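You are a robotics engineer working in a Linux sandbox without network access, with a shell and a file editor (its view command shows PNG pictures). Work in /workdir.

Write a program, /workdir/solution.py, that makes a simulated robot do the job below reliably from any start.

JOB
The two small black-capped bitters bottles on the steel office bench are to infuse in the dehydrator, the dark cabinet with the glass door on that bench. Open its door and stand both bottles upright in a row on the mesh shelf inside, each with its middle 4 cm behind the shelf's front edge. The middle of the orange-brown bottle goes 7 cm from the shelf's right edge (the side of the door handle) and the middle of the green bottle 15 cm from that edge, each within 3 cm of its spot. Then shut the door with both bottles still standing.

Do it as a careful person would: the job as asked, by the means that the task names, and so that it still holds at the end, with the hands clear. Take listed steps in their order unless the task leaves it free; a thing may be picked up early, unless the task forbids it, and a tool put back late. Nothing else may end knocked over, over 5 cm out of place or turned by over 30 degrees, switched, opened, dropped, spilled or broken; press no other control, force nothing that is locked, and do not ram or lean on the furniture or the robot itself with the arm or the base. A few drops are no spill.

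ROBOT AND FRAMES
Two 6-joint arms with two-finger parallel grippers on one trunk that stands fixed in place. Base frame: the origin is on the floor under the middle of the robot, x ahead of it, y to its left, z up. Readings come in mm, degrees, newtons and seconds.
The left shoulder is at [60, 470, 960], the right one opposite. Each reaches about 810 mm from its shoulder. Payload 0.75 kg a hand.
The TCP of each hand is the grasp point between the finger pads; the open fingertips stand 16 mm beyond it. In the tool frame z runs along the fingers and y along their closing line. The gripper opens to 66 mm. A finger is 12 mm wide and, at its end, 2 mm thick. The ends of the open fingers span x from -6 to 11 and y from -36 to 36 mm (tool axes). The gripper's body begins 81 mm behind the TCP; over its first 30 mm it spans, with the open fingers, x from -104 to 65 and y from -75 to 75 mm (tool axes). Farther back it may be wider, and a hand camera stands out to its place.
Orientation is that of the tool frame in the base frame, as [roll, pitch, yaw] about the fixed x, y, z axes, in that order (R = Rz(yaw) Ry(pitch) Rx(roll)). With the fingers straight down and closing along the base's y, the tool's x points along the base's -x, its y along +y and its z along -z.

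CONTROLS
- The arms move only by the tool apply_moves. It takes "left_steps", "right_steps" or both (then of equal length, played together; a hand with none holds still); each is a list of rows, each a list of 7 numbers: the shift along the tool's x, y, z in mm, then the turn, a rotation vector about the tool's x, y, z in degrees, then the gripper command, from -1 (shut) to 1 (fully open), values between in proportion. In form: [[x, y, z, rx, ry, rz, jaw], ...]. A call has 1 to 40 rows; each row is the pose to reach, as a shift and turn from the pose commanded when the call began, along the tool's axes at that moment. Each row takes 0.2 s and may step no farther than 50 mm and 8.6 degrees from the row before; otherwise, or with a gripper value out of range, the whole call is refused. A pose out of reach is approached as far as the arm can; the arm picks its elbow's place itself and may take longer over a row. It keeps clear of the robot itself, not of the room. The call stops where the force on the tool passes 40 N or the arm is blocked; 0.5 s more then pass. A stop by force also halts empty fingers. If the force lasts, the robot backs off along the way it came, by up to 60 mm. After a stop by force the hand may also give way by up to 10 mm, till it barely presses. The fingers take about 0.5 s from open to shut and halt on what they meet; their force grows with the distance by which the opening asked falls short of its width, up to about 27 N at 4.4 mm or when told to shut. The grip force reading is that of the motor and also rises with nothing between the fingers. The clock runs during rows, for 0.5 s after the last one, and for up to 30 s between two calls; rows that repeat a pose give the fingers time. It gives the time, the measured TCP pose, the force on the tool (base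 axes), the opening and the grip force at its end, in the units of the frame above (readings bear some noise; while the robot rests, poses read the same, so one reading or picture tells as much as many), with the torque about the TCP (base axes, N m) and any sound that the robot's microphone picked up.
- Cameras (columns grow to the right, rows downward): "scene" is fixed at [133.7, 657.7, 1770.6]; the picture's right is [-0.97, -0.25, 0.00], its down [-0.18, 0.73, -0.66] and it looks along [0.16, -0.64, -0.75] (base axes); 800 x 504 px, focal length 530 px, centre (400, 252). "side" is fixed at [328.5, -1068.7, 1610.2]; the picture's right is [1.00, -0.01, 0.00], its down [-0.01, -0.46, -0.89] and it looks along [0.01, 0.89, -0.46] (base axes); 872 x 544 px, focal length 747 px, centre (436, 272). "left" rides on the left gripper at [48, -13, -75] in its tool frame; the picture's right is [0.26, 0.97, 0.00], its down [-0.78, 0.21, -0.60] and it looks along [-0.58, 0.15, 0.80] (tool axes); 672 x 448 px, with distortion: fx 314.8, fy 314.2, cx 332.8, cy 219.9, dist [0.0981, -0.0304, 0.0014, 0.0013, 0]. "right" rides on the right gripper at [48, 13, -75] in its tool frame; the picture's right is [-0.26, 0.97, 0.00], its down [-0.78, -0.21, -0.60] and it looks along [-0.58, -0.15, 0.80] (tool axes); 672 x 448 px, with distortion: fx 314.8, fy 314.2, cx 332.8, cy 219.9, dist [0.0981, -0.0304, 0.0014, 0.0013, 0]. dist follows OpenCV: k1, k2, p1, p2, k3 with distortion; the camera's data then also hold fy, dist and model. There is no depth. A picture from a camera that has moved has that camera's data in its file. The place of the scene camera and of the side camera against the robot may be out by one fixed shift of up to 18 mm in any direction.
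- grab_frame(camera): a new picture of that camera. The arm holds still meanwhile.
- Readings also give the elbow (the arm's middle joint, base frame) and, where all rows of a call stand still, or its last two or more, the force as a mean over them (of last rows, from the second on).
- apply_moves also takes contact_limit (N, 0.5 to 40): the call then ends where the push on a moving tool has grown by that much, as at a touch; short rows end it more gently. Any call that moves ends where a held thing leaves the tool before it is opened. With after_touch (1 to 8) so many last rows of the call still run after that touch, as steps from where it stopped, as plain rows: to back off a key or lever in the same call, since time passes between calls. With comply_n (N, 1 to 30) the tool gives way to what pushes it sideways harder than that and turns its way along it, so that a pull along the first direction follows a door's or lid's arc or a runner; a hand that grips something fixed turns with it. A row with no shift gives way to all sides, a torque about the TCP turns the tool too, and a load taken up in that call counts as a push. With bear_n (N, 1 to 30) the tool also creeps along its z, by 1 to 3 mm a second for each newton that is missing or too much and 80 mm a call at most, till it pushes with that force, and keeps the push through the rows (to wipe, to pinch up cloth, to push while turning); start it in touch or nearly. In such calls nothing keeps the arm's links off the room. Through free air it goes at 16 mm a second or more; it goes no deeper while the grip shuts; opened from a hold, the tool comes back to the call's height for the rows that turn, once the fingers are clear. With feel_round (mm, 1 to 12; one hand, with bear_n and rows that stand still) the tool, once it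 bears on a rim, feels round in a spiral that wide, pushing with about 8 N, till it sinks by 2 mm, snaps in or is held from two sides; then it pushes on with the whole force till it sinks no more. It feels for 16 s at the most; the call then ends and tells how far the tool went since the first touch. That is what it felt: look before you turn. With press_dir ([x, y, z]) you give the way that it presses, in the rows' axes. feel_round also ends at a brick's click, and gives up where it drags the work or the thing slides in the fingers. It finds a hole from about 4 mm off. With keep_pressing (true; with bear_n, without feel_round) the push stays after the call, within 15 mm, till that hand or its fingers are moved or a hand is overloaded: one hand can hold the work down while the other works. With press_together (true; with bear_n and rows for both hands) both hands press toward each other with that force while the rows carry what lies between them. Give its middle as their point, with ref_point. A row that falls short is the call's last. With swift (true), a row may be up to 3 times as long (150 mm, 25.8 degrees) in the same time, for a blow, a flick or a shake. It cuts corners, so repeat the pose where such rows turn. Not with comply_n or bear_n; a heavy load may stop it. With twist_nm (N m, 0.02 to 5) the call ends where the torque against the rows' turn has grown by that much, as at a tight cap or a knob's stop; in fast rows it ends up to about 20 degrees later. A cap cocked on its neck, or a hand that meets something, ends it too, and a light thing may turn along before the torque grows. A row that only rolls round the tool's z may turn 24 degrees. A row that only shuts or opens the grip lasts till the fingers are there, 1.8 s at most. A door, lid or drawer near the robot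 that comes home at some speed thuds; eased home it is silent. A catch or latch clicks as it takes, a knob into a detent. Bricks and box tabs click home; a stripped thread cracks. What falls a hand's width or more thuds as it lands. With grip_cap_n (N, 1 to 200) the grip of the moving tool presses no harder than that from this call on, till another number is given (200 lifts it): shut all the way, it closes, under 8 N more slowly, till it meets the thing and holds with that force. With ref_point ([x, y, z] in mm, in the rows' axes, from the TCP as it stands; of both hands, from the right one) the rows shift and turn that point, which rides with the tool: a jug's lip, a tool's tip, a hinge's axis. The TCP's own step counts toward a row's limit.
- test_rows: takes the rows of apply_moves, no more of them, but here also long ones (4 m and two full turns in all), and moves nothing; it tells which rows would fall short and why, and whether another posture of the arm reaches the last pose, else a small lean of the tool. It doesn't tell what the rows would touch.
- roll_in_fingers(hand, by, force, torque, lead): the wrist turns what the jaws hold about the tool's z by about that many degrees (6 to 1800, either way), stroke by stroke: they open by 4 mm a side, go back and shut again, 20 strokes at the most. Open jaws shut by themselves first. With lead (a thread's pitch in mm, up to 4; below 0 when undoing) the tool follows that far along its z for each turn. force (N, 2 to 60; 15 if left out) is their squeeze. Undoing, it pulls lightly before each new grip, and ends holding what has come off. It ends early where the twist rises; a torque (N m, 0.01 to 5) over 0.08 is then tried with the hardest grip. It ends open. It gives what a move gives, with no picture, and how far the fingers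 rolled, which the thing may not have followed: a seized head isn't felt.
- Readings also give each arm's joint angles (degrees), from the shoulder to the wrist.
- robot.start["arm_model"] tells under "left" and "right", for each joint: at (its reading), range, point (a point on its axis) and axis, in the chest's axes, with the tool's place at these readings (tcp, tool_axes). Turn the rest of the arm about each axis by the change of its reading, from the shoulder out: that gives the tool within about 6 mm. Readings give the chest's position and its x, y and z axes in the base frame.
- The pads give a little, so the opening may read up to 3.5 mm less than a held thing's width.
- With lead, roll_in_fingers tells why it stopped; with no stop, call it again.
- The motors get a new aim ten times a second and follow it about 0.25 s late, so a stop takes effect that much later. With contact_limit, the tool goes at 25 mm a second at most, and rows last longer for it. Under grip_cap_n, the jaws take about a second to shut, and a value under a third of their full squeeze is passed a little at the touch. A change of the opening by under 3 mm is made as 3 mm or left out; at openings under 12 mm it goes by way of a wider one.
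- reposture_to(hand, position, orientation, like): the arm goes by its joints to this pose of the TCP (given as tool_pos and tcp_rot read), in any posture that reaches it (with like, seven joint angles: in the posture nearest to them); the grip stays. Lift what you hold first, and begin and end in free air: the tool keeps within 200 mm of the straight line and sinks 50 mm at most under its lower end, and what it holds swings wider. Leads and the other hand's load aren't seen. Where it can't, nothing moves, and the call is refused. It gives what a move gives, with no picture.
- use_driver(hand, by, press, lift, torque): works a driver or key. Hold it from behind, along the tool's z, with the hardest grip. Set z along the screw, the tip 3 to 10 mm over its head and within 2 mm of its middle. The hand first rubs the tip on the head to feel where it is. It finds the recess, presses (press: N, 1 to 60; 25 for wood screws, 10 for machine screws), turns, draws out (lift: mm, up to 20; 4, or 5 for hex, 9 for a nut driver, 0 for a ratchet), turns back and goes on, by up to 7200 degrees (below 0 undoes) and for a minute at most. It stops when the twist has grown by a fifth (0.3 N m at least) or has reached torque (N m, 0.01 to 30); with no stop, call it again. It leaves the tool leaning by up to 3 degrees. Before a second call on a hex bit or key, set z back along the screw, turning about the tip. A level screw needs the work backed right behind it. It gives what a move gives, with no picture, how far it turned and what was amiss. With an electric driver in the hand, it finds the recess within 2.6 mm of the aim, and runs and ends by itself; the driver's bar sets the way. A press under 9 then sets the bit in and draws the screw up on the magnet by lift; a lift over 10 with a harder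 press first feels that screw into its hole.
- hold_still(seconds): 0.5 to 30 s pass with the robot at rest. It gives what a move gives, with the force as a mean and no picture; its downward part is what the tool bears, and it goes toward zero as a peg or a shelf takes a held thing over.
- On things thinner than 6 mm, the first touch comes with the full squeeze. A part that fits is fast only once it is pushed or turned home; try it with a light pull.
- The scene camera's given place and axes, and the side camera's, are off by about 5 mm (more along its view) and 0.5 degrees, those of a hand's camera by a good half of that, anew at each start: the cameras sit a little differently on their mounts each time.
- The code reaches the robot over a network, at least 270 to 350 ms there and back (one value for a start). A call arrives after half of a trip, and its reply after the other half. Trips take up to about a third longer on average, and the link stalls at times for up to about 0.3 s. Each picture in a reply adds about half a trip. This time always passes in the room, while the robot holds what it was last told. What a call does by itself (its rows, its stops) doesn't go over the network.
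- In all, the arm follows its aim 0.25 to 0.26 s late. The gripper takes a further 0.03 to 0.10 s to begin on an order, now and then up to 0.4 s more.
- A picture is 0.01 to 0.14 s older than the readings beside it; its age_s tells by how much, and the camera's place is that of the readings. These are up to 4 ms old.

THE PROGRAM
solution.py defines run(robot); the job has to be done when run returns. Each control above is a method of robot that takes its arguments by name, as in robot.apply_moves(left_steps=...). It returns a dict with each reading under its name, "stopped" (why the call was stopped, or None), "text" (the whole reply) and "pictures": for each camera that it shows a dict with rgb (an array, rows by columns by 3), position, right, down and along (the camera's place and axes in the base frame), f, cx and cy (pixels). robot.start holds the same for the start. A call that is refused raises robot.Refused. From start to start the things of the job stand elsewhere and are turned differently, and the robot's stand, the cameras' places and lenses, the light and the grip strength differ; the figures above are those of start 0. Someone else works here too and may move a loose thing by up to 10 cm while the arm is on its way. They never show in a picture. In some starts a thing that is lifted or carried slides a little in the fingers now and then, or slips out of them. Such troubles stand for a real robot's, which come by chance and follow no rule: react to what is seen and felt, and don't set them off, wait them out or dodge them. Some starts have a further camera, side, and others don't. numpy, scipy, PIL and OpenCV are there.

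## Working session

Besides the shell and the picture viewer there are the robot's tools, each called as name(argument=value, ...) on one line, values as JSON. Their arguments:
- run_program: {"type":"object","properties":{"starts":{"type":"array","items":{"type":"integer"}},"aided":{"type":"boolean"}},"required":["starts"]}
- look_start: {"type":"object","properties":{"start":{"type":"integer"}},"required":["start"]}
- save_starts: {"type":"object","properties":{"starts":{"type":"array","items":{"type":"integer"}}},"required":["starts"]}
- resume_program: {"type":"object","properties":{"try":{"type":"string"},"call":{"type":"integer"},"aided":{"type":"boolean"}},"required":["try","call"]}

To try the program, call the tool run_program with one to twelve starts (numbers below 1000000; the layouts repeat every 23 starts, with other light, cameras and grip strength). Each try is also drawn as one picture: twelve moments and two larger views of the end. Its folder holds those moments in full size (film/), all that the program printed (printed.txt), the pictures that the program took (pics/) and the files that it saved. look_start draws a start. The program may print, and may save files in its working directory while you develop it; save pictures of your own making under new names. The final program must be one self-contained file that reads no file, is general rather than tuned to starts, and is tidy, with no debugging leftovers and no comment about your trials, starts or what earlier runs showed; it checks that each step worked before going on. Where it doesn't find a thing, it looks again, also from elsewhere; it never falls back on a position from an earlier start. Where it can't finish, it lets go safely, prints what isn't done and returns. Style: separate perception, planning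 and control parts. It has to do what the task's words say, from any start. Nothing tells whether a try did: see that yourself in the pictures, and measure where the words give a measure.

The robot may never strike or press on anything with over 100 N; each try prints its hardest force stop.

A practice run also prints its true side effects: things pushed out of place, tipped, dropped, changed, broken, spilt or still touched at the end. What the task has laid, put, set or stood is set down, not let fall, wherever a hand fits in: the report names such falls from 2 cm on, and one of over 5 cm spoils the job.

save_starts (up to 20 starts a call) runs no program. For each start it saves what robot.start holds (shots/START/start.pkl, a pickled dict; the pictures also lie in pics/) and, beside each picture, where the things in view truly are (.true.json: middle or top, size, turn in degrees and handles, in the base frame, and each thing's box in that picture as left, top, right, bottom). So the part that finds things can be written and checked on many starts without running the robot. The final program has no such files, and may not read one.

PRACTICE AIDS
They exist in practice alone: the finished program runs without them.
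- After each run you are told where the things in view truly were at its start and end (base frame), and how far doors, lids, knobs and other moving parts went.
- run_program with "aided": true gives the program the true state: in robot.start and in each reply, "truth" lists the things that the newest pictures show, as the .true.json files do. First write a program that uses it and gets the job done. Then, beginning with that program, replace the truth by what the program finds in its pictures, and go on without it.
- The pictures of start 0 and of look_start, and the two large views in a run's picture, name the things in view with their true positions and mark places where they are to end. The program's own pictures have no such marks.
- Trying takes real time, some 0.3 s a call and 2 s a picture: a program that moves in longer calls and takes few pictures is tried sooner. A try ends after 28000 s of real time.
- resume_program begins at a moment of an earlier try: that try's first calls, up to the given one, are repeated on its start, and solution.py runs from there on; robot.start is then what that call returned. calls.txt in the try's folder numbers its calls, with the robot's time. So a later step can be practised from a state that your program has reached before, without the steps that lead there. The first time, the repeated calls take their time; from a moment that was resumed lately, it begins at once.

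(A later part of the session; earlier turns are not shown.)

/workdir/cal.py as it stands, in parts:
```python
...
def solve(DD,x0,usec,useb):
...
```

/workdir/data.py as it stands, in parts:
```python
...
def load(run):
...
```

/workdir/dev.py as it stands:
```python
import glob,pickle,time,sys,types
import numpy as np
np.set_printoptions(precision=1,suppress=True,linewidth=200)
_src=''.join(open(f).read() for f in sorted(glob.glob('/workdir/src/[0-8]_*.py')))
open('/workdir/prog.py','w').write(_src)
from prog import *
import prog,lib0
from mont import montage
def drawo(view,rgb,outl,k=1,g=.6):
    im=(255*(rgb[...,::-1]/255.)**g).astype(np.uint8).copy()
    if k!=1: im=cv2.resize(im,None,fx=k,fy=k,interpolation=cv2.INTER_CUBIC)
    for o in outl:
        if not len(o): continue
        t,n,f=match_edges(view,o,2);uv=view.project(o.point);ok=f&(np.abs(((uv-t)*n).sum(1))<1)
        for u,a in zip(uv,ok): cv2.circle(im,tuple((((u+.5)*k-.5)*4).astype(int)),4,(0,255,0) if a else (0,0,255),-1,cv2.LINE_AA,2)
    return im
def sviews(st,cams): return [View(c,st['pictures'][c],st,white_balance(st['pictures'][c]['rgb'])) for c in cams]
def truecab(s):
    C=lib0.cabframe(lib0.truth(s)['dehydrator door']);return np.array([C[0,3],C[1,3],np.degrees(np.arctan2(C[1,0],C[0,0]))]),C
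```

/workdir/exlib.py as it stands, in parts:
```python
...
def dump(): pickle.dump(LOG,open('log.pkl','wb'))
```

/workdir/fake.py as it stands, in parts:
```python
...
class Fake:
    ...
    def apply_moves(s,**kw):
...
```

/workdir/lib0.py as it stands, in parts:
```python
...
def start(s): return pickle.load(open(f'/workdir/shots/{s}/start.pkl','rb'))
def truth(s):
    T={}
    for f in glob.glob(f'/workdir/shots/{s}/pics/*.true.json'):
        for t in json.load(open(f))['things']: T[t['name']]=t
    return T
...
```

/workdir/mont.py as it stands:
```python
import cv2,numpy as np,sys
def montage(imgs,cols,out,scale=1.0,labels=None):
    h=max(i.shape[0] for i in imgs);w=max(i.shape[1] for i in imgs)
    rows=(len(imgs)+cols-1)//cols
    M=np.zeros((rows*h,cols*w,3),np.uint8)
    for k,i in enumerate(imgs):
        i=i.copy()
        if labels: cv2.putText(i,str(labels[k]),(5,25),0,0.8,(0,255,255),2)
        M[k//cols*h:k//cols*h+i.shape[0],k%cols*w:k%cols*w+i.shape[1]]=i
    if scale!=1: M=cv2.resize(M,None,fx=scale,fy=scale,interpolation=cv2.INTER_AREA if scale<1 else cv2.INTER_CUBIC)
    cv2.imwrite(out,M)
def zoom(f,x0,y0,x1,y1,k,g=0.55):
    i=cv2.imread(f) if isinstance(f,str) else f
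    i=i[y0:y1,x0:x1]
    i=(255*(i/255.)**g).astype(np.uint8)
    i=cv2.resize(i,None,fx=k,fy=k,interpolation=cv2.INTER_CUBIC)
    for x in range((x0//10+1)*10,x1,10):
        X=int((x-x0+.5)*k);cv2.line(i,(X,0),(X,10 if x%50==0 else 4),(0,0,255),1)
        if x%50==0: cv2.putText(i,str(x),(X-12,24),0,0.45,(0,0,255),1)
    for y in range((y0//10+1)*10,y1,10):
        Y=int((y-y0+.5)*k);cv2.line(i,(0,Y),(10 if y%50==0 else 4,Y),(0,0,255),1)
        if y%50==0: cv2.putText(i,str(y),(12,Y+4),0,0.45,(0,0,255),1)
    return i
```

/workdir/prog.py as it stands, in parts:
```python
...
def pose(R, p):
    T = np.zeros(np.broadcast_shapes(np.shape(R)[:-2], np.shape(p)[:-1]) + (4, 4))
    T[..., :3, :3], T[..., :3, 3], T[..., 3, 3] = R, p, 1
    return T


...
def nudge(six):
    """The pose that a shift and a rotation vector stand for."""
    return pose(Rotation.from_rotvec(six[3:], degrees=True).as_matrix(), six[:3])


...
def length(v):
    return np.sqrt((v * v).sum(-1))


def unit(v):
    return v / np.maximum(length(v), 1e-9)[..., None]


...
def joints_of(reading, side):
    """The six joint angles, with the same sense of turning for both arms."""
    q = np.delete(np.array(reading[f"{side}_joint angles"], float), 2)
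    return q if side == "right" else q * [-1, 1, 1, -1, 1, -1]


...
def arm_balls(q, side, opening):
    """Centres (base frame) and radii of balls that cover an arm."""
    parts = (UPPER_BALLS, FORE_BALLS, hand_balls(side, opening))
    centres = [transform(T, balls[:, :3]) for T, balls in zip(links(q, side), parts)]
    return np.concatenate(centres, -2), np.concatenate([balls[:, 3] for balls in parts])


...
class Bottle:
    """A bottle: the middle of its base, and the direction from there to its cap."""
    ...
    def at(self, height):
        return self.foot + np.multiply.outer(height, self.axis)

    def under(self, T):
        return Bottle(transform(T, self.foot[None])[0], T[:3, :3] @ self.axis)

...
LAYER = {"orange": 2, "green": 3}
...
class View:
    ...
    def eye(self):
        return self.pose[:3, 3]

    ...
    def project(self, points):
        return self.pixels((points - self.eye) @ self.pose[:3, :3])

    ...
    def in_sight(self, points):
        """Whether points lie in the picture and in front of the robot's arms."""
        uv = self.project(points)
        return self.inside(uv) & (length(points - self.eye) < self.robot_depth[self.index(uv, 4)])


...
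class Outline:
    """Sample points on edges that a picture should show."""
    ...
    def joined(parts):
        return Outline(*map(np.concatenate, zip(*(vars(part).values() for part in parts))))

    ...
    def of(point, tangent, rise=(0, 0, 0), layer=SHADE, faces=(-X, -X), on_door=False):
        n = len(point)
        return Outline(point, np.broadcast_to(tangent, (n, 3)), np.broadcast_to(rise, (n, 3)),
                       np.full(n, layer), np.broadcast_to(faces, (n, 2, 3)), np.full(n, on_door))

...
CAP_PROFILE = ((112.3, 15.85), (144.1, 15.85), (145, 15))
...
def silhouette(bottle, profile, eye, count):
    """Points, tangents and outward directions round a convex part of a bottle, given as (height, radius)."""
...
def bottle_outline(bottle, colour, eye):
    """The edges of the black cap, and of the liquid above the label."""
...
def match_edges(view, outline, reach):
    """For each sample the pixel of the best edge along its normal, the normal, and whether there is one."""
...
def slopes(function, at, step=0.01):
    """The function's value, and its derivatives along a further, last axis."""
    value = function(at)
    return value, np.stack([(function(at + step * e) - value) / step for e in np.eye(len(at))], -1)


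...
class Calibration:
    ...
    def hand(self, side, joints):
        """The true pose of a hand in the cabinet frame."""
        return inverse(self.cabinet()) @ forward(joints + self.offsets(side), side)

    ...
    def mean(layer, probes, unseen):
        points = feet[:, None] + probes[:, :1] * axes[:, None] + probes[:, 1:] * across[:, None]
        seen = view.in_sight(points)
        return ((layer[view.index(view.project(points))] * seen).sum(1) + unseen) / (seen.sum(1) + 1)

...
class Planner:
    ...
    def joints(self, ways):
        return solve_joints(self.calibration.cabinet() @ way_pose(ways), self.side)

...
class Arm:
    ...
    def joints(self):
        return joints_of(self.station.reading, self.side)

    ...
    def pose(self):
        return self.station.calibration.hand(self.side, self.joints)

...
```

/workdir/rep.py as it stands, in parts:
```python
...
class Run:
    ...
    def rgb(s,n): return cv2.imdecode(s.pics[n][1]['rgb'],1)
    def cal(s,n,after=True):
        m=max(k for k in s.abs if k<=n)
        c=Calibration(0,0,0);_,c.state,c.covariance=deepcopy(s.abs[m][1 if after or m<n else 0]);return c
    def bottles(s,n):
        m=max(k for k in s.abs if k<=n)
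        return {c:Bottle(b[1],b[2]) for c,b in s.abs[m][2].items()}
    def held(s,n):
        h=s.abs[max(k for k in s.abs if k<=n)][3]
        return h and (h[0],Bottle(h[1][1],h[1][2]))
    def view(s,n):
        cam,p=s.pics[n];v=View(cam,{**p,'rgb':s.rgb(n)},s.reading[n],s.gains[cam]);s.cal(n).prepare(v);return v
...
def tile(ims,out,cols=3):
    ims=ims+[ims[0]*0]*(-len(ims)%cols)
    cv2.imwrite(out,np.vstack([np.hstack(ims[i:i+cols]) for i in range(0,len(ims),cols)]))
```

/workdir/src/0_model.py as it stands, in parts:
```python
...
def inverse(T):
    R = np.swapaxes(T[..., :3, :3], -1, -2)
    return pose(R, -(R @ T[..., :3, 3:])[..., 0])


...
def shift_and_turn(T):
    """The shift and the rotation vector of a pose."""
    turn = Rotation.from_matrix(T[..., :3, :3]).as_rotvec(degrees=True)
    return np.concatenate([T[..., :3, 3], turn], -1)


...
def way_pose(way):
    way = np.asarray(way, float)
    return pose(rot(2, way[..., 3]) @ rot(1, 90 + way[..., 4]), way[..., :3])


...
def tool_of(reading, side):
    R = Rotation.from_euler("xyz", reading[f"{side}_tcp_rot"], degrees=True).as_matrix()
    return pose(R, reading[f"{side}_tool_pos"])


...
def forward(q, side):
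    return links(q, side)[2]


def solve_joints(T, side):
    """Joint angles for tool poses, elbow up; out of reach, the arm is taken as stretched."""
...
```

View /workdir/start0/pics/000_side.png

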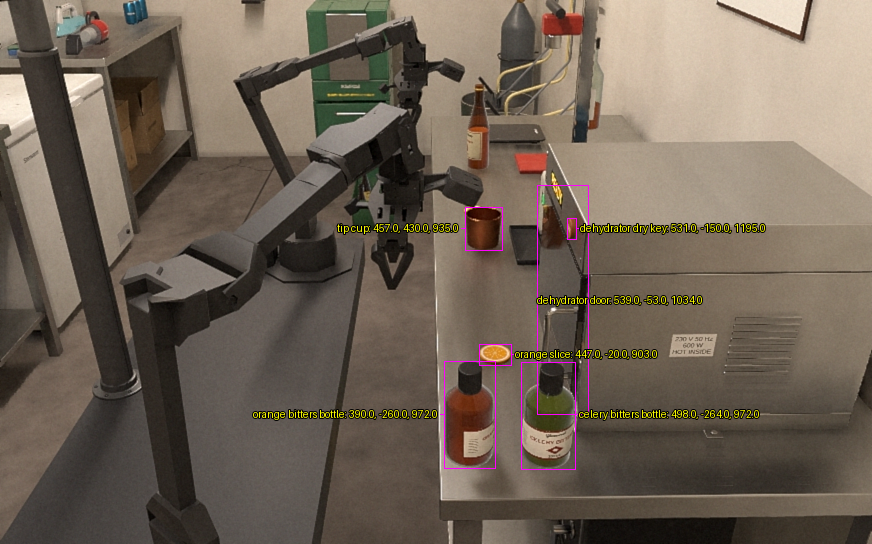

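View /workdir/start0/pics/000_scene.png

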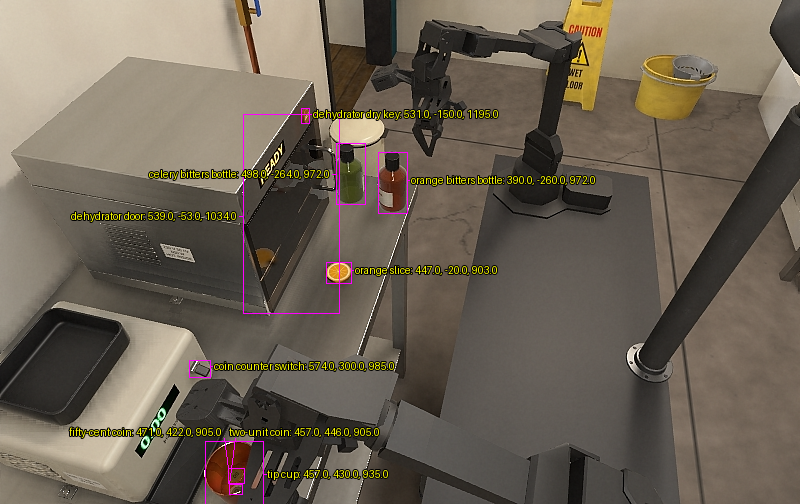

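```bash
cd /workdir && python -c "
from dev import *
st=lib0.start(0)
def ray(c,u,v):
    p=st['pictures'][c];d=np.array(p['along'])+(u-p['cx'])/p['f']*np.array(p['right'])+(v-p['cy'])/p['f']*np.array(p['down']);return np.array(p['position']),unit(d)
def tri(*R):
    A=sum(np.eye(3)-np.outer(d,d) for o,d in R);b=sum((np.eye(3)-np.outer(d,d))@o for o,d in R);return np.linalg.solve(A,b)
f=tri(ray('scene',651,358),ray('side',118,381));print(f)
for c,u,v in (('scene',790,125),('side',37,50)):
    o,d=ray(c,u,v);t=(f[1]-o[1])/d[1];print(o+t*d)
o,d=ray('scene',445,400);print(o+d*(f[2]-o[2])/d[2])
r=None
from rep import *
r=Run('005_start3');q=joints_of(r.reading[131],'right');c,ra=arm_balls(q,'right',28);d=length(c[:,:2]-f[:2])-ra;print(d.min(),c[d.argmin()],ra[d.argmin()]);print(c[-4:],c[10:12])
"

```

```text
[-217.4   14.2  838.2]
[-194.5   14.2 1386.7]
[-219.1   14.2 1404.4]
[161.7 202.  838.2]
203.22663952228964 [ -47.8 -162.9 1155. ] 42.0
[[  26.3 -146.8 1226.8]
 [  28.5 -146.4 1193.9]
 [  44.6 -129.6 1103.1]
 [  52.  -128.1 1082.4]] [[ -18.2 -246.6 1189. ]
 [ -32.1 -206.9 1172.9]]
```

```bash
cd /workdir && cp solution.py v/solution_005.py && cat src/0_model.py > solution.py && cat >> solution.py <<'EOF'

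import pickle
np.set_printoptions(precision=2, suppress=True, linewidth=200)
def run(robot):
    side='right';R=robot.start;aim=tool_of(R,side);out={'probe':[],'moves':[]}
    for pitch,yaw,z in ((8,10,1120),(8,10,1050),(45,0,1150),(85,0,1050),(8,60,1100)):
      for x in (60,100,140,180,220):
        T=way_pose(np.array([[x,y,z,yaw,pitch] for y in np.arange(-300,200,20)]))
        rows=np.c_[shift_and_turn(inverse(aim)@T),np.ones(len(T))]
        try: r=robot.test_rows(right_steps=rows.tolist());out['probe'].append((pitch,yaw,z,x,r['text']))
        except robot.Refused as e: out['probe'].append((pitch,yaw,z,x,'REF '+str(e)))
    def send(qs,tag):
        nonlocal aim,R
        P=forward(np.array(qs),side)
        R=robot.apply_moves(right_steps=np.c_[shift_and_turn(inverse(aim)@P),np.ones(len(P))].tolist());aim=P[-1]
        out['moves'].append((tag,np.array(qs),joints_of(R,side),R['right_force'],R['right_ft_torque'],R['stopped'],R['clock']))
    q=solve_joints(aim,side)
    for k,way in enumerate(([330,-300,1250,0,30],[380,-250,1180,0,-10],[420,50,1300,10,-10],[330,150,1180,10,-10])):
        g=solve_joints(way_pose(np.array(way,float)),side);send(np.linspace(q,g,26)[1:],'go');q=g
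        for d in [.3]*10+[-.3]*12+[.3]*2:
            send([q+d/2,q+d],'loop%d'%k);q=q+d
        for d,n in ((2,1),(-2,1),(2,3),(-2,3),(2,6),(-2,6),(1,1),(-1,1),(1,3),(-1,3)):
            send(np.linspace(q,q+d,n+1)[1:],'step%d'%k);q=q+d
        send([q]*8,'hold')
    pickle.dump(out,open('id.pkl','wb'))
EOF
```

```text
(no output)
```

run_program(starts=[0,3])

```text
start 0: the program ran to its end; ended at 227 s after 169 calls; force stops 0; side effects: none; picture: runs/006_start0/film.png
truly, at the start (base frame, mm): dehydrator door middle [539.0, -53.0, 1034.0], turned to 0.0 degrees (shut 0.0, open 105.0); orange bitters bottle middle [390.0, -260.0, 972.0], turned 90.0 degrees; celery bitters bottle middle [498.0, -264.0, 972.0], turned 11.0 degrees; dehydrator dry key middle [531.0, -150.0, 1195.0], slid to -0.0 (shut 0.0, open 4.0); tip cup middle [457.0, 430.0, 935.0], turned 170.0 degrees; two-unit coin middle [457.0, 446.0, 905.0], turned -137.0 degrees; fifty-cent coin middle [471.0, 422.0, 905.0], turned 63.0 degrees; orange slice middle [450.0, 600.0, 903.0], turned 90.0 degrees; orange slice middle [447.0, -20.0, 903.0], turned -114.0 degrees; coin counter switch middle [574.0, 300.0, 985.0], turned to -0.0 degrees (shut 0.0, open 44.0)
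truly, at the end (base frame, mm): dehydrator door middle [539.0, -53.0, 1034.0], turned to 0.0 degrees (shut 0.0, open 105.0); orange bitters bottle middle [390.0, -260.0, 972.0], turned 90.0 degrees; celery bitters bottle middle [498.0, -264.0, 972.0], turned 11.0 degrees; tip cup middle [457.0, 430.0, 935.0], turned 170.0 degrees; two-unit coin middle [457.0, 446.0, 905.0], turned -137.0 degrees; fifty-cent coin middle [471.0, 422.0, 905.0], turned 63.0 degrees; orange slice middle [447.0, -20.0, 903.0], turned -114.0 degrees; orange slice middle [450.0, 600.0, 903.0], turned 90.0 degrees; coin counter switch middle [574.0, 300.0, 985.0], turned to -0.0 degrees (shut 0.0, open 44.0); dehydrator dry key middle [531.0, -150.0, 1195.0], slid to -0.0 (shut 0.0, open 4.0)
truly, parts that move: dehydrator door turns from 0 (shut) to 105 (open) degrees: 0 at the start, 0 to 0 on the way, 0 at the end; dehydrator dry key slides from 0 (shut) to 4 (open) mm: -0 at the start, -0 to -0 on the way, -0 at the end; coin counter switch turns from 0 (shut) to 44 (open) degrees: -0 at the start, -0 to -0 on the way, -0 at the end; dehydrator tray slides from 0 (shut) to 220 (open) mm: 0 at the start, 0 to 0 on the way, 0 at the end

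start 3: the program ran to its end; ended at 219 s after 169 calls; force stops 0; side effects: none; picture: runs/006_start3/film.png
truly, at the start (base frame, mm): dehydrator door middle [539.0, -3.0, 1034.0], turned to 0.0 degrees (shut 0.0, open 105.0); orange bitters bottle middle [381.0, -253.0, 972.0], turned 177.0 degrees; celery bitters bottle middle [499.0, -218.0, 972.0], turned 85.0 degrees; dehydrator dry key middle [531.0, -100.0, 1195.0], slid to -0.0 (shut 0.0, open 4.0); tip cup middle [457.0, 468.0, 935.0], turned 170.0 degrees; two-unit coin middle [457.0, 484.0, 905.0], turned -137.0 degrees; fifty-cent coin middle [471.0, 460.0, 905.0], turned 63.0 degrees; orange slice middle [450.0, 650.0, 903.0], turned 90.0 degrees; coin counter switch middle [574.0, 350.0, 985.0], turned to -0.0 degrees (shut 0.0, open 44.0); orange slice middle [447.0, 30.0, 903.0], turned -114.0 degrees
truly, at the end (base frame, mm): dehydrator door middle [539.0, -3.0, 1034.0], turned to 0.0 degrees (shut 0.0, open 105.0); orange bitters bottle middle [381.0, -253.0, 972.0], turned 177.0 degrees; celery bitters bottle middle [499.0, -218.0, 972.0], turned 85.0 degrees; tip cup middle [457.0, 468.0, 935.0], turned 170.0 degrees; two-unit coin middle [457.0, 484.0, 905.0], turned -137.0 degrees; fifty-cent coin middle [471.0, 460.0, 905.0], turned 63.0 degrees; dehydrator dry key middle [531.0, -100.0, 1195.0], slid to -0.0 (shut 0.0, open 4.0); orange slice middle [447.0, 30.0, 903.0], turned -114.0 degrees; orange slice middle [450.0, 650.0, 903.0], turned 90.0 degrees; coin counter switch middle [574.0, 350.0, 985.0], turned to -0.0 degrees (shut 0.0, open 44.0)
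truly, parts that move: dehydrator door turns from 0 (shut) to 105 (open) degrees: 0 at the start, 0 to 0 on the way, 0 at the end; dehydrator dry key slides from 0 (shut) to 4 (open) mm: -0 at the start, -0 to -0 on the way, -0 at the end; coin counter switch turns from 0 (shut) to 44 (open) degrees: -0 at the start, -0 to -0 on the way, -0 at the end; dehydrator tray slides from 0 (shut) to 220 (open) mm: 0 at the start, 0 to 0 on the way, 0 at the end
```

```bash
cd /workdir && python -c "
from dev import *
import re
o=pickle.load(open('runs/006_start0/id.pkl','rb'))
print(o['probe'][0][4][:900]);print(o['probe'][2][4][:900])
np.set_printoptions(precision=2,suppress=True,linewidth=200)
for s in (0,3):
  o=pickle.load(open(f'runs/006_start{s}/id.pkl','rb'))
  for tag,qs,q,F,T,st,t in o['moves']:
    if tag in('loop2','step2') or (tag=='step1' and s==3): print(s,tag,len(qs),qs[-1]-q,F if 0 else '')
"

```

```text
right hand would fall short: row 1, 2, 3, 4, 5, 6, 7, 8, 9, 10, 11, 12, 13, 14, 15, 16, 17, 18, 19, 20, 21, 22, 23, 24, 25 (row 1: the arm would meet the robot's body; short by 101.0 mm and 32.0 degrees; no clear posture reaches the last pose from here)
right hand would fall short: row 1, 2, 3, 4, 5, 6, 7, 8, 9, 10, 11, 23, 24, 25 (row 1: the arm would meet the robot's body; short by 47.0 mm and 20.0 degrees; no clear posture reaches the last pose from here; it does with the tool turned by [4.0, 0.0, 30.0] degrees about the base axes)
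0 loop2 2 [-0.09 -0.24  0.58  0.3  -0.23  0.45] 
0 loop2 2 [-0.09  0.26  0.38  0.4   0.07  0.15] 
0 loop2 2 [-0.09  0.16  0.48  0.3  -0.03  0.25] 
0 loop2 2 [-0.09 -0.34  0.88  0.2  -0.13  0.65] 
0 loop2 2 [ 0.01  0.06 -0.12  0.3   0.17 -0.35] 
0 loop2 2 [-0.09 -0.04  0.38  0.2  -0.03  0.35] 
0 loop2 2 [-0.09 -0.04  0.68  0.1  -0.13  0.45] 
0 loop2 2 [-0.09 -0.14  0.98  0.1  -0.23  0.75] 
0 loop2 2 [ 0.01 -0.34  0.88  0.1  -0.13  0.45] 
0 loop2 2 [-0.09 -0.64  1.48 -0.1  -0.23  1.05] 
0 loop2 2 [-0.39 -0.94  1.28 -0.5  -0.53  0.75] 
0 loop2 2 [-0.39 -1.34  1.18 -0.8  -0.53  1.05] 
0 loop2 2 [-0.39 -1.64  0.98 -0.8  -0.33  0.95] 
0 loop2 2 [-0.49 -1.94  0.78 -0.3  -0.53  0.55] 
0 loop2 2 [-0.39 -2.24  0.38 -0.4  -0.23  0.45] 
0 loop2 2 [-0.49 -2.44 -0.02 -0.2  -0.33  0.05] 
0 loop2 2 [-0.49 -2.64  0.18 -0.2  -0.63  0.35] 
0 loop2 2 [-0.49 -2.44 -0.02 -0.2  -0.43  0.05] 
0 loop2 2 [-0.39 -1.94 -0.42 -0.   -0.13 -0.15] 
0 loop2 2 [-0.49 -2.54  1.08 -0.6  -0.33  0.95] 
0 loop2 2 [-0.29 -2.44  0.68 -0.   -0.13  0.15] 
0 loop2 2 [-0.49 -2.84  0.98 -0.4  -0.33  0.65] 
0 loop2 2 [-0.19 -2.14  0.78 -0.   -0.03  0.55] 
0 loop2 2 [-0.09 -1.74  0.88  0.1  -0.03  0.55] 
0 step2 1 [ 0.01 -0.44  2.08  0.2   0.27  1.15] 
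0 step2 1 [-0.49 -2.44  0.08 -0.7  -0.43  0.25] 
0 step2 3 [-0.09 -0.14  0.68  0.3  -0.13  0.55] 
0 step2 3 [-0.29 -1.94 -0.62 -0.4  -0.13 -0.25] 
0 step2 6 [-0.09  0.16  0.58  0.4  -0.13  0.25] 
0 step2 6 [-0.49 -2.44  0.88 -0.7  -0.63  1.15] 
0 step2 1 [-0.09 -1.04  0.88  0.4   0.07  0.25] 
0 step2 1 [-0.39 -2.14  0.08 -0.4  -0.23  0.45] 
0 step2 3 [-0.09 -0.94  0.08  0.4   0.07 -0.05] 
0 step2 3 [-0.49 -2.14 -0.52 -0.3  -0.53  0.05] 
3 step1 1 [ 0.23  0.38  0.23  0.46  0.15 -0.63] 
3 step1 1 [-0.67 -1.32 -0.47 -0.54 -0.85 -0.23] 
3 step1 3 [-0.07  0.58  0.03  0.26 -0.15 -0.33] 
3 step1 3 [-0.47 -0.82 -0.87 -0.44 -0.85 -0.23] 
3 step1 6 [0.13 0.68 0.43 0.16 0.45 0.27] 
3 step1 6 [-0.07 -0.52 -0.67 -0.24  0.15 -0.23] 
3 step1 1 [-0.07  0.48  0.23 -0.04  0.35  0.17] 
3 step1 1 [-0.07 -0.52 -0.87 -0.14  0.05 -0.33] 
3 step1 3 [0.13 0.48 0.13 0.26 0.35 0.27] 
3 step1 3 [-0.37 -0.52 -0.67 -0.24 -0.25 -0.13] 
3 loop2 2 [-0.19 -0.24  0.68  0.1  -0.23  0.35] 
3 loop2 2 [-0.09 -0.04  0.68 -0.1   0.07  0.55] 
3 loop2 2 [-0.19 -0.24  0.68 -0.2  -0.03  0.55] 
3 loop2 2 [-0.09 -0.14  0.68  0.2   0.17  0.25] 
3 loop2 2 [-0.09  0.06 -0.72  0.5   0.27 -0.55] 
3 loop2 2 [-0.09  0.16 -0.52  0.1   0.17  0.25] 
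3 loop2 2 [-0.19 -0.04 -0.12  0.3   0.07  0.35] 
3 loop2 2 [-0.09  0.16  0.28  0.4   0.07  0.05] 
3 loop2 2 [-0.19 -0.14  0.68  0.3   0.07  0.35] 
3 loop2 2 [-0.09 -0.14  0.68  0.1   0.17  0.55] 
3 loop2 2 [-0.39 -0.34  0.08 -0.3  -0.23  0.55] 
3 loop2 2 [-0.39 -0.64  0.48 -0.4  -0.23  0.75] 
3 loop2 2 [-0.39 -0.94  0.08  0.1  -0.23  0.25] 
3 loop2 2 [-0.39 -1.24  0.48 -0.   -0.33  0.35] 
3 loop2 2 [-0.29 -1.54 -0.12 -0.   -0.13 -0.05] 
3 loop2 2 [-0.39 -1.74  0.48 -0.2  -0.33  0.55] 
3 loop2 2 [-0.39 -1.84 -0.42  0.1  -0.23 -0.35] 
3 loop2 2 [-0.49 -1.84  2.18 -0.5  -0.43  1.55] 
3 loop2 2 [-0.39 -2.24  0.48 -0.3  -0.13  0.25] 
3 loop2 2 [-0.49 -2.44  0.68 -0.5  -0.43  0.75] 
3 loop2 2 [-0.29 -1.94 -0.22  0.1  -0.13 -0.45] 
3 loop2 2 [-0.29 -2.04 -0.02 -0.1  -0.33  0.15] 
3 loop2 2 [ 0.01 -1.74  0.68  0.1  -0.03  0.45] 
3 loop2 2 [ 0.01 -1.34  1.58 -0.1  -0.13  0.85] 
3 step2 1 [ 0.01 -1.04  2.78 -0.1   0.07  1.65] 
3 step2 1 [-0.49 -2.64 -0.12 -0.   -0.53 -0.15] 
3 step2 3 [-0.19 -0.74  0.68  0.3  -0.03  0.35] 
3 step2 3 [-0.29 -2.44  1.18 -0.9  -0.33  1.25] 
3 step2 6 [-0.19 -0.64  0.98  0.3  -0.23  0.55] 
3 step2 6 [-0.39 -2.34 -0.02 -0.4  -0.53  0.45] 
3 step2 1 [-0.09 -1.14 -0.82  0.6   0.07 -0.15] 
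3 step2 1 [-0.29 -1.74 -1.62  0.2  -0.33 -0.45] 
3 step2 3 [-0.09 -0.64  0.38  0.1   0.07  0.55] 
3 step2 3 [-0.29 -1.64 -1.02 -0.   -0.23 -0.45] 
```

```bash
cd /workdir && python -c "
from dev import *
import re
np.set_printoptions(precision=2,suppress=True,linewidth=200)
O=[pickle.load(open(f'runs/006_start{s}/id.pkl','rb')) for s in (0,3)]
for a,b in zip(O[0]['moves'],O[1]['moves']):
    if a[0] in('loop1','loop3','hold','go'): print(a[0],a[1][-1]-a[2],b[1][-1]-b[2],a[1][-1] if a[0]=='go' else '')
for p in O[0]['probe']:
    m=re.search(r'short: row ([\d, ]+) \(row \d+: ([^;]*)',p[4])
    bad=set(map(int,m.group(1).split(','))) if m else set()
    print(p[:4],''.join('#' if k in bad else '.' for k in range(1,26)),m.group(2) if m else p[4][:40])
"

```

```text
go [-0.01 -0.48  0.21 -0.47 -0.45 -0.05] [-0.11 -0.58  0.41 -0.47 -0.45  0.15] [ 60.29 -27.98  99.11 -50.87  75.85  57.95]
hold [-0.51  0.02 -0.99 -0.07 -0.35 -0.25] [-0.21  0.02 -0.99 -0.27  0.05 -0.15] 
go [-0.17  1.08  0.23 -0.44 -0.25 -0.03] [ 0.03  0.78  0.63 -0.54 -0.05  0.67] [  60.73  -15.52  129.03 -112.24   68.15  120.47]
loop1 [-0.17  0.88  0.13 -0.04 -0.25 -0.23] [-0.07  0.58  0.53 -0.24  0.05  0.27] 
loop1 [-0.07  0.78  0.23 -0.04 -0.35 -0.13] [ 0.03  0.68  0.43 -0.14 -0.05  0.17] 
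loop1 [-0.27  0.58  0.23  0.06 -0.65 -0.33] [-0.07  0.68  0.33  0.06 -0.05 -0.13] 
loop1 [-0.07  0.88  0.13 -0.24 -0.35  0.07] [-0.07  0.78  0.23  0.06  0.05  0.07] 
loop1 [-0.07  0.78  0.03  0.06 -0.25 -0.23] [ 0.03  0.88  0.13  0.16  0.15 -0.03] 
loop1 [-0.07  0.78  0.23 -0.04 -0.25 -0.13] [ 0.23  0.88  0.13  0.26  0.25 -0.13] 
loop1 [-0.07  0.78  0.23  0.06 -0.15 -0.13] [ 0.23  0.68  0.13  0.36  0.35 -0.33] 
loop1 [ 0.13  0.78  0.13  0.26 -0.05 -0.03] [-0.07  0.58  0.23 -0.04 -0.05  0.17] 
loop1 [ 0.03  0.68  0.33 -0.04 -0.05  0.07] [0.13 0.88 0.23 0.16 0.15 0.07] 
loop1 [ 0.13  0.68  0.43  0.06 -0.05 -0.03] [ 0.03  0.78  0.23  0.26  0.25 -0.03] 
loop1 [-0.27  0.38  0.03 -0.34 -0.35 -0.03] [-0.17  0.48 -0.07 -0.14 -0.05  0.07] 
loop1 [-0.17  0.08 -0.27 -0.14 -0.15 -0.13] [-0.27  0.18 -0.37 -0.44 -0.15  0.27] 
loop1 [-0.27 -0.22 -0.47 -0.44 -0.25  0.17] [-0.17 -0.12 -0.27 -0.44 -0.25  0.27] 
loop1 [-0.37 -0.52 -0.57 -0.74 -0.35  0.07] [-0.07 -0.42 -0.37 -0.44  0.15  0.27] 
loop1 [-0.37 -0.62 -0.77 -0.44 -0.15 -0.23] [-0.27 -0.72 -0.27 -0.44 -0.25  0.37] 
loop1 [-0.37 -0.72 -0.67 -0.44 -0.15  0.07] [-0.47 -0.92 -0.47 -0.54 -0.45  0.17] 
loop1 [-0.27 -1.02 -0.67 -0.14 -0.35 -0.23] [-0.17 -0.42 -0.67 -0.54  0.15  0.17] 
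loop1 [-0.27 -0.92 -0.47 -0.44 -0.25 -0.13] [-0.17 -0.62 -0.77 -0.44 -0.05  0.07] 
loop1 [-0.27 -1.02 -0.37 -0.64 -0.25  0.27] [-0.17 -0.82 -0.67 -0.04 -0.25 -0.03] 
loop1 [-0.27 -0.82 -0.57 -0.14 -0.25  0.07] [-0.17 -0.62 -0.57 -0.34 -0.15  0.37] 
loop1 [-0.47 -0.72 -0.67 -0.44 -0.35 -0.03] [-0.17 -0.82 -0.47 -0.64 -0.15  0.17] 
loop1 [-0.47 -0.82 -0.67 -0.34 -0.35 -0.23] [-0.37 -0.72 -0.67 -0.54 -0.45 -0.03] 
loop1 [-0.17 -0.52 -0.27  0.06 -0.05 -0.03] [-0.27 -0.42 -0.27 -0.14 -0.45  0.17] 
loop1 [ 0.03 -0.22  0.03  0.16  0.15  0.17] [-0.17 -0.12  0.03 -0.04 -0.25  0.17] 
hold [-0.37 -0.72 -0.37 -0.64 -0.35  0.37] [-0.17 -0.42 -0.57 -0.14 -0.25 -0.13] 
go [-0.09  0.16 -0.42  0.5  -0.53 -0.35] [-0.19  0.06 -0.32  0.4  -0.63  0.15] [ 71.11  38.56  30.38 -89.4   59.57  71.35]
hold [-0.39 -2.04 -0.32 -0.3  -0.43  0.05] [-0.19 -1.64 -0.92 -0.   -0.13 -0.35] 
go [-0.12  0.96 -2.07  0.29  0.13 -0.57] [ 0.08  0.86 -1.07 -0.01  0.33 -0.57] [ 82.58  61.36  11.23 -94.71  70.53  74.93]
loop3 [-0.02 -0.04 -0.27  0.29  0.13 -0.17] [-0.02  0.96 -1.77  0.69  0.13 -1.17] 
loop3 [-0.02 -0.14  0.03  0.39  0.13  0.03] [ 0.08  0.96 -2.37  0.89  0.13 -1.27] 
loop3 [-0.02 -0.04 -0.07  0.29  0.03  0.13] [ 0.08  0.46 -0.57  0.49  0.13 -0.37] 
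loop3 [-0.02 -0.04  0.23  0.19  0.13  0.33] [ 0.08 -0.34  0.73  0.29  0.23  0.33] 
loop3 [-0.12 -0.34  1.13  0.09  0.03  0.73] [ 0.08 -0.24  1.13  0.39  0.23  0.63] 
loop3 [-0.02 -0.74  1.63  0.19  0.13  1.13] [-0.02 -0.54  1.83  0.19  0.23  1.03] 
loop3 [-0.02 -0.64  1.33  0.09  0.23  1.03] [ 0.08 -0.74  2.03  0.29  0.23  0.83] 
loop3 [-0.02 -0.74  1.83  0.09  0.13  1.23] [-0.02 -0.94  2.03  0.29  0.23  1.03] 
loop3 [-0.02 -0.94  2.53  0.09  0.13  1.43] [-0.02 -0.94  2.03  0.09  0.23  1.13] 
loop3 [ 0.08 -1.14  2.03  0.09  0.13  1.23] [-0.02 -1.04  2.03  0.09  0.33  1.23] 
loop3 [-0.22 -1.64  2.03 -0.31 -0.17  1.23] [-0.32 -0.84  0.93 -0.21 -0.07  0.73] 
loop3 [-0.32 -2.04  2.03 -0.41 -0.17  1.13] [-0.32  0.66 -6.47  0.99 -0.27 -3.37] 
loop3 [-0.32 -3.54  1.33 -0.31 -0.17  0.93] [-0.32 -0.64  0.53  0.09 -0.17  0.73] 
loop3 [-0.32  0.06 -4.07  0.69 -0.27 -2.27] [-0.22  0.26 -1.77  0.19 -0.17 -0.77] 
loop3 [-0.32  0.56 -2.47  0.59 -0.17 -0.87] [-0.12  0.16 -5.07  0.59 -0.17 -2.47] 
loop3 [-0.42  0.16 -4.77  0.89 -0.17 -2.77] [-0.32  0.36 -5.77  1.19 -0.27 -3.27] 
loop3 [-0.32  0.56 -2.77  0.59 -0.27 -0.77] [-0.22 -0.74 -0.97  0.39 -0.17 -0.47] 
loop3 [-0.32  0.76 -6.47  0.99 -0.37 -3.17] [-0.22  0.06 -3.97  0.59 -0.27 -1.97] 
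loop3 [-0.32  0.96 -3.57  0.69 -0.37 -1.67] [-0.22  1.46 -6.97  1.29 -0.27 -3.47] 
loop3 [-0.42  1.36 -4.47  1.09 -0.47 -2.17] [-0.22  1.26 -7.27  1.29 -0.17 -3.97] 
loop3 [-0.42  0.76 -2.77  0.39 -0.37 -0.97] [-0.22  0.16 -1.47  0.49 -0.27 -0.97] 
loop3 [-0.42  1.66 -7.47  1.49 -0.27 -4.07] [-0.22  1.16 -4.77  0.79 -0.27 -2.37] 
loop3 [-0.12  1.46 -5.47  1.59  0.03 -3.17] [ 0.08  1.16 -3.97  0.99  0.13 -1.77] 
loop3 [-0.02  1.86 -5.87  1.29  0.03 -3.27] [ 0.08  0.96 -2.57  0.99  0.13 -1.07] 
hold [-0.42 -1.04 -2.67  0.49 -0.37 -1.17] [ 0.18  3.36 -5.57  1.69 -0.17 -2.47] 
(8, 10, 1120, 60) ######################### the arm would meet the robot's body
(8, 10, 1120, 100) ###################...### the arm would meet the robot's body
(8, 10, 1120, 140) ###########...........### the arm would meet the robot's body
(8, 10, 1120, 180) #####.................### the arm would meet the robot's body
(8, 10, 1120, 220) .......................## the arm is stretched
(8, 10, 1050, 60) ######################### the arm would meet the robot's body
(8, 10, 1050, 100) ##################.....## the arm would meet the robot's body
(8, 10, 1050, 140) ###########............## the arm would meet the robot's body
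(8, 10, 1050, 180) ####...................## the arm would meet the robot's body
(8, 10, 1050, 220) .......................## the arm is stretched
(45, 0, 1150, 60) #############...######### the arm would meet the robot's body
(45, 0, 1150, 100) #######..........######## the arm would meet the robot's body
(45, 0, 1150, 140) #................######## the arm would meet the robot's body
(45, 0, 1150, 180) .................######## the arm is stretched
(45, 0, 1150, 220) .................######## the arm is stretched
(85, 0, 1050, 60) ...................###### the arm is stretched
(85, 0, 1050, 100) ...................###### the arm is stretched
(85, 0, 1050, 140) ..................####### the arm is stretched
(85, 0, 1050, 180) ..................####### the arm is stretched
(85, 0, 1050, 220) ..................####### the arm is stretched
(8, 60, 1100, 60) ###################...... the arm would meet the robot's body
(8, 60, 1100, 100) ############............. the arm would meet the robot's body
(8, 60, 1100, 140) ####..................... the arm would meet the robot's body
(8, 60, 1100, 180) ..########............... the arm can't take that pose from this posture
(8, 60, 1100, 220) ......################### joint 4, 6 at its end (1 is at the shoulder)
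```

```bash
cd /workdir && python -c "
from rep import *
r=Run('005_start0');ims=[]
for n,c,f in ((29,'orange',[-148.9,-375.9,-2.2]),(31,'orange',[-148.9,-375.9,-2.2]),(96,'green',[-33,-153,0]),(54,'orange',[76,-254,64])):
    v=r.view(n);b=Bottle(np.array(f,float))
    o=[bottle_outline(b,c,v.eye),Outline.of(*silhouette(b,((0,34),(92,34),(110,15.7)),v.eye,200))]
    ims.append(drawo(v,r.rgb(n),o)[::-1,::-1].copy())
tile(ims,'v/a.png',2)
print(lib0.truth(0)['orange bitters bottle'])"
```

```text
{'name': 'orange bitters bottle', 'centre': [390.0, -260.0, 972.0], 'size': [68.0, 68.0, 145.0], 'yaw': 90.0, 'tilt': 0, 'foot_top_z': [900.0, 1045.0]}
```

View /workdir/v/a.png

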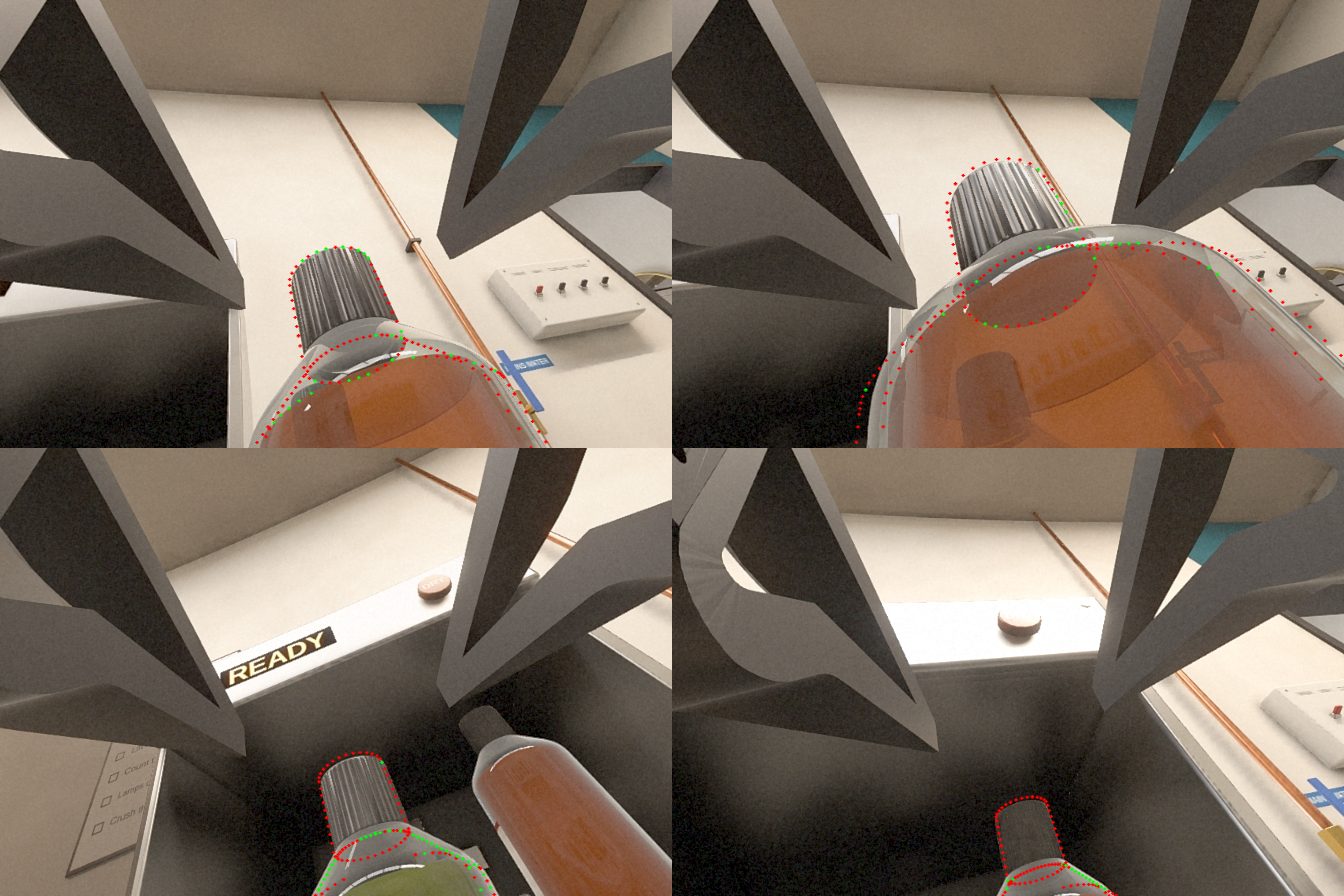

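```bash
cd /workdir && cat > t9.py <<'EOF'
from rep import *
from scipy.optimize import least_squares
np.set_printoptions(precision=2,suppress=True,linewidth=200)
F=[]
for d,items in (('005_start0',[(27,'orange'),(29,'orange'),(31,'orange'),(33,'orange'),(43,'orange'),(46,'orange'),(52,'orange'),(61,'green'),(63,'green'),(65,'green'),(67,'green'),(79,'green'),(96,'green')]),('005_start3',[(35,'orange'),(41,'orange'),(47,'orange'),(58,'orange'),(74,'orange'),(94,'green'),(100,'green'),(114,'green')])):
    r=Run(d)
    for n,c in items:
        v=r.view(n);m=min(k for k in r.abs if k>=n);h=r.held(m)
        if h: b=h[1].under(r.cal(n).hand('right',v.joints['right']))
        else: b=r.bottles(m+0)[c]
        if n==27: b=Bottle(np.array([-148.9,-375.9,-2.2]))
        if n==61: b=Bottle(np.array([-40.5,-381.1,-3.3]))
        F.append([r,n,c,v,b,bool(h)])
p=np.array([88,97,31.3,104,24.5,110,15.5, 30.8,88,93,30.0,97.5,27.7])
def outl(p,b,c,v,n=1):
    G=((30,34),(p[0],34),(p[1],p[2]),(p[3],p[4]),(p[5],p[6]));L=((30,p[7]),(p[8],p[7]),(p[9],p[10]),(p[11],p[12]))
    g=Outline.of(*silhouette(b,G,v.eye,240));a,t,o=silhouette(b,L,v.eye,200);l=Outline.of(a,t,-o,LAYER[c])
    a,t,o=silhouette(b,CAP_PROFILE,v.eye,60);k=Outline.of(a,t)
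    return Outline.joined([g,l,k])
def mv(b,x):
    pv=pose(np.eye(3),b.at(130));return b.under(pv@nudge(np.r_[x,0])@inverse(pv))
x=np.zeros((len(F),5))
for it,reach in enumerate((14,10,7,5,4,3,3,2.5)):
    rows=[];rhs=[];N=len(p)+x.size
    for k,(r,n,c,v,b,h) in enumerate(F):
        o=outl(p,mv(b,x[k]),c,v);t,nr,f=match_edges(v,o,reach);f&=v.in_sight(o.point)
        hh=(o.point-b.foot)@b.axis;f&=hh>55;f[440:]&=hh[440:]>128
        def res(z): return ((v.project(outl(z[:len(p)],mv(b,z[len(p):]),c,v).point)-t)*nr).sum(1)[f]
        m,J=slopes(res,np.r_[p,x[k]],.05);w=1/np.sqrt(1+(m/(reach/3))**2)*(np.abs(J).max(1)<60)
        A=np.zeros((len(m),N));A[:,:len(p)]=J[:,:len(p)];A[:,len(p)+5*k:len(p)+5*k+5]=J[:,len(p):];rows.append(A*w[:,None]);rhs.append(-m*w)
        if it==7: print(n,x[k],f.sum(),(np.abs(m)<1).mean().round(2))
    pr=np.r_[np.full(len(p),1.),np.tile([.5,.5,.5,2,2],len(F))]
    d=np.linalg.lstsq(np.vstack(rows+[np.diag(pr)]),np.concatenate(rhs+[-pr*np.r_[0*p,x.ravel()]]),rcond=None)[0];p=p+d[:len(p)];x=x+d[len(p):].reshape(-1,5);print(p)
tile([drawo(F[k][3],F[k][0].rgb(F[k][1]),[outl(p,mv(F[k][4],x[k]),F[k][2],F[k][3])])[::-1,::-1].copy() for k in (1,2,5,10)],'v/a.png',2)
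EOF
python t9.py
```

```text
[ 89.92  97.26  31.69 104.99  24.41 109.09  17.27  31.33  88.34  94.09  30.54  97.42  28.94]
[ 90.44  97.63  31.68 104.89  24.67 109.11  16.69  31.4   88.57  93.97  30.82  97.19  29.41]
[ 90.71  97.94  31.66 104.37  25.34 109.17  16.66  31.4   88.74  93.84  30.95  97.14  29.52]
[ 90.85  98.13  31.64 103.9   25.85 109.38  16.8   31.4   89.03  93.65  31.03  97.06  29.58]
[ 90.83  98.1   31.65 103.13  26.58 109.46  17.06  31.39  89.41  93.5   31.06  96.88  29.66]
[ 90.89  98.13  31.64 102.68  27.04 109.64  16.94  31.37  89.92  93.55  31.03  96.81  29.69]
[ 90.93  98.13  31.63 102.39  27.33 109.69  17.04  31.35  90.2   93.5   31.03  96.75  29.72]
27 [ 1.07 -0.14  0.73  0.43 -0.35] 110 0.7
29 [ 0.5  -0.7  -0.09  0.11  0.28] 145 0.73
31 [ 1.1  -0.94  0.65 -0.19 -0.1 ] 163 0.72
33 [ 0.89 -1.95  0.46  0.13 -0.17] 144 0.74
43 [ 1.41 -2.03  0.64  0.17 -0.14] 142 0.75
46 [ 1.58 -2.42  0.36  0.12 -0.11] 129 0.79
52 [ 0.2  -0.61  0.94 -0.09 -0.43] 117 0.63
61 [1.09 0.05 0.65 0.29 0.16] 115 0.82
63 [ 1.44 -0.19  1.3  -0.06 -0.3 ] 159 0.77
65 [ 1.19 -0.34  1.01 -0.03  0.05] 155 0.79
67 [ 2.11 -0.76  1.12  0.32  0.14] 98 0.58
79 [ 2.22 -1.82  2.01  0.37 -0.32] 140 0.65
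96 [ 1.81 -2.31 -1.42  1.25 -0.75] 102 0.57
35 [ 6.38 -0.61  0.24  0.41  0.3 ] 78 0.59
41 [ 0.42 -0.1  -0.08 -0.1  -0.06] 144 0.8
47 [ 0.59 -0.26 -0.11 -0.22  0.25] 169 0.75
58 [ 2.31 -1.88  1.94 -0.33 -0.84] 115 0.6
74 [ 2.4  -2.12  2.24 -0.22 -1.18] 118 0.58
94 [ 1.2   0.3   0.12  0.45 -1.02] 138 0.78
100 [ 0.58 -0.22 -0.53  0.42 -0.13] 151 0.82
114 [-2.82  1.5  -4.13 -0.74 -0.43] 42 0.33
[ 90.96  98.16  31.62 102.09  27.64 109.66  17.21  31.34  90.2   93.52  31.02  96.74  29.73]
```

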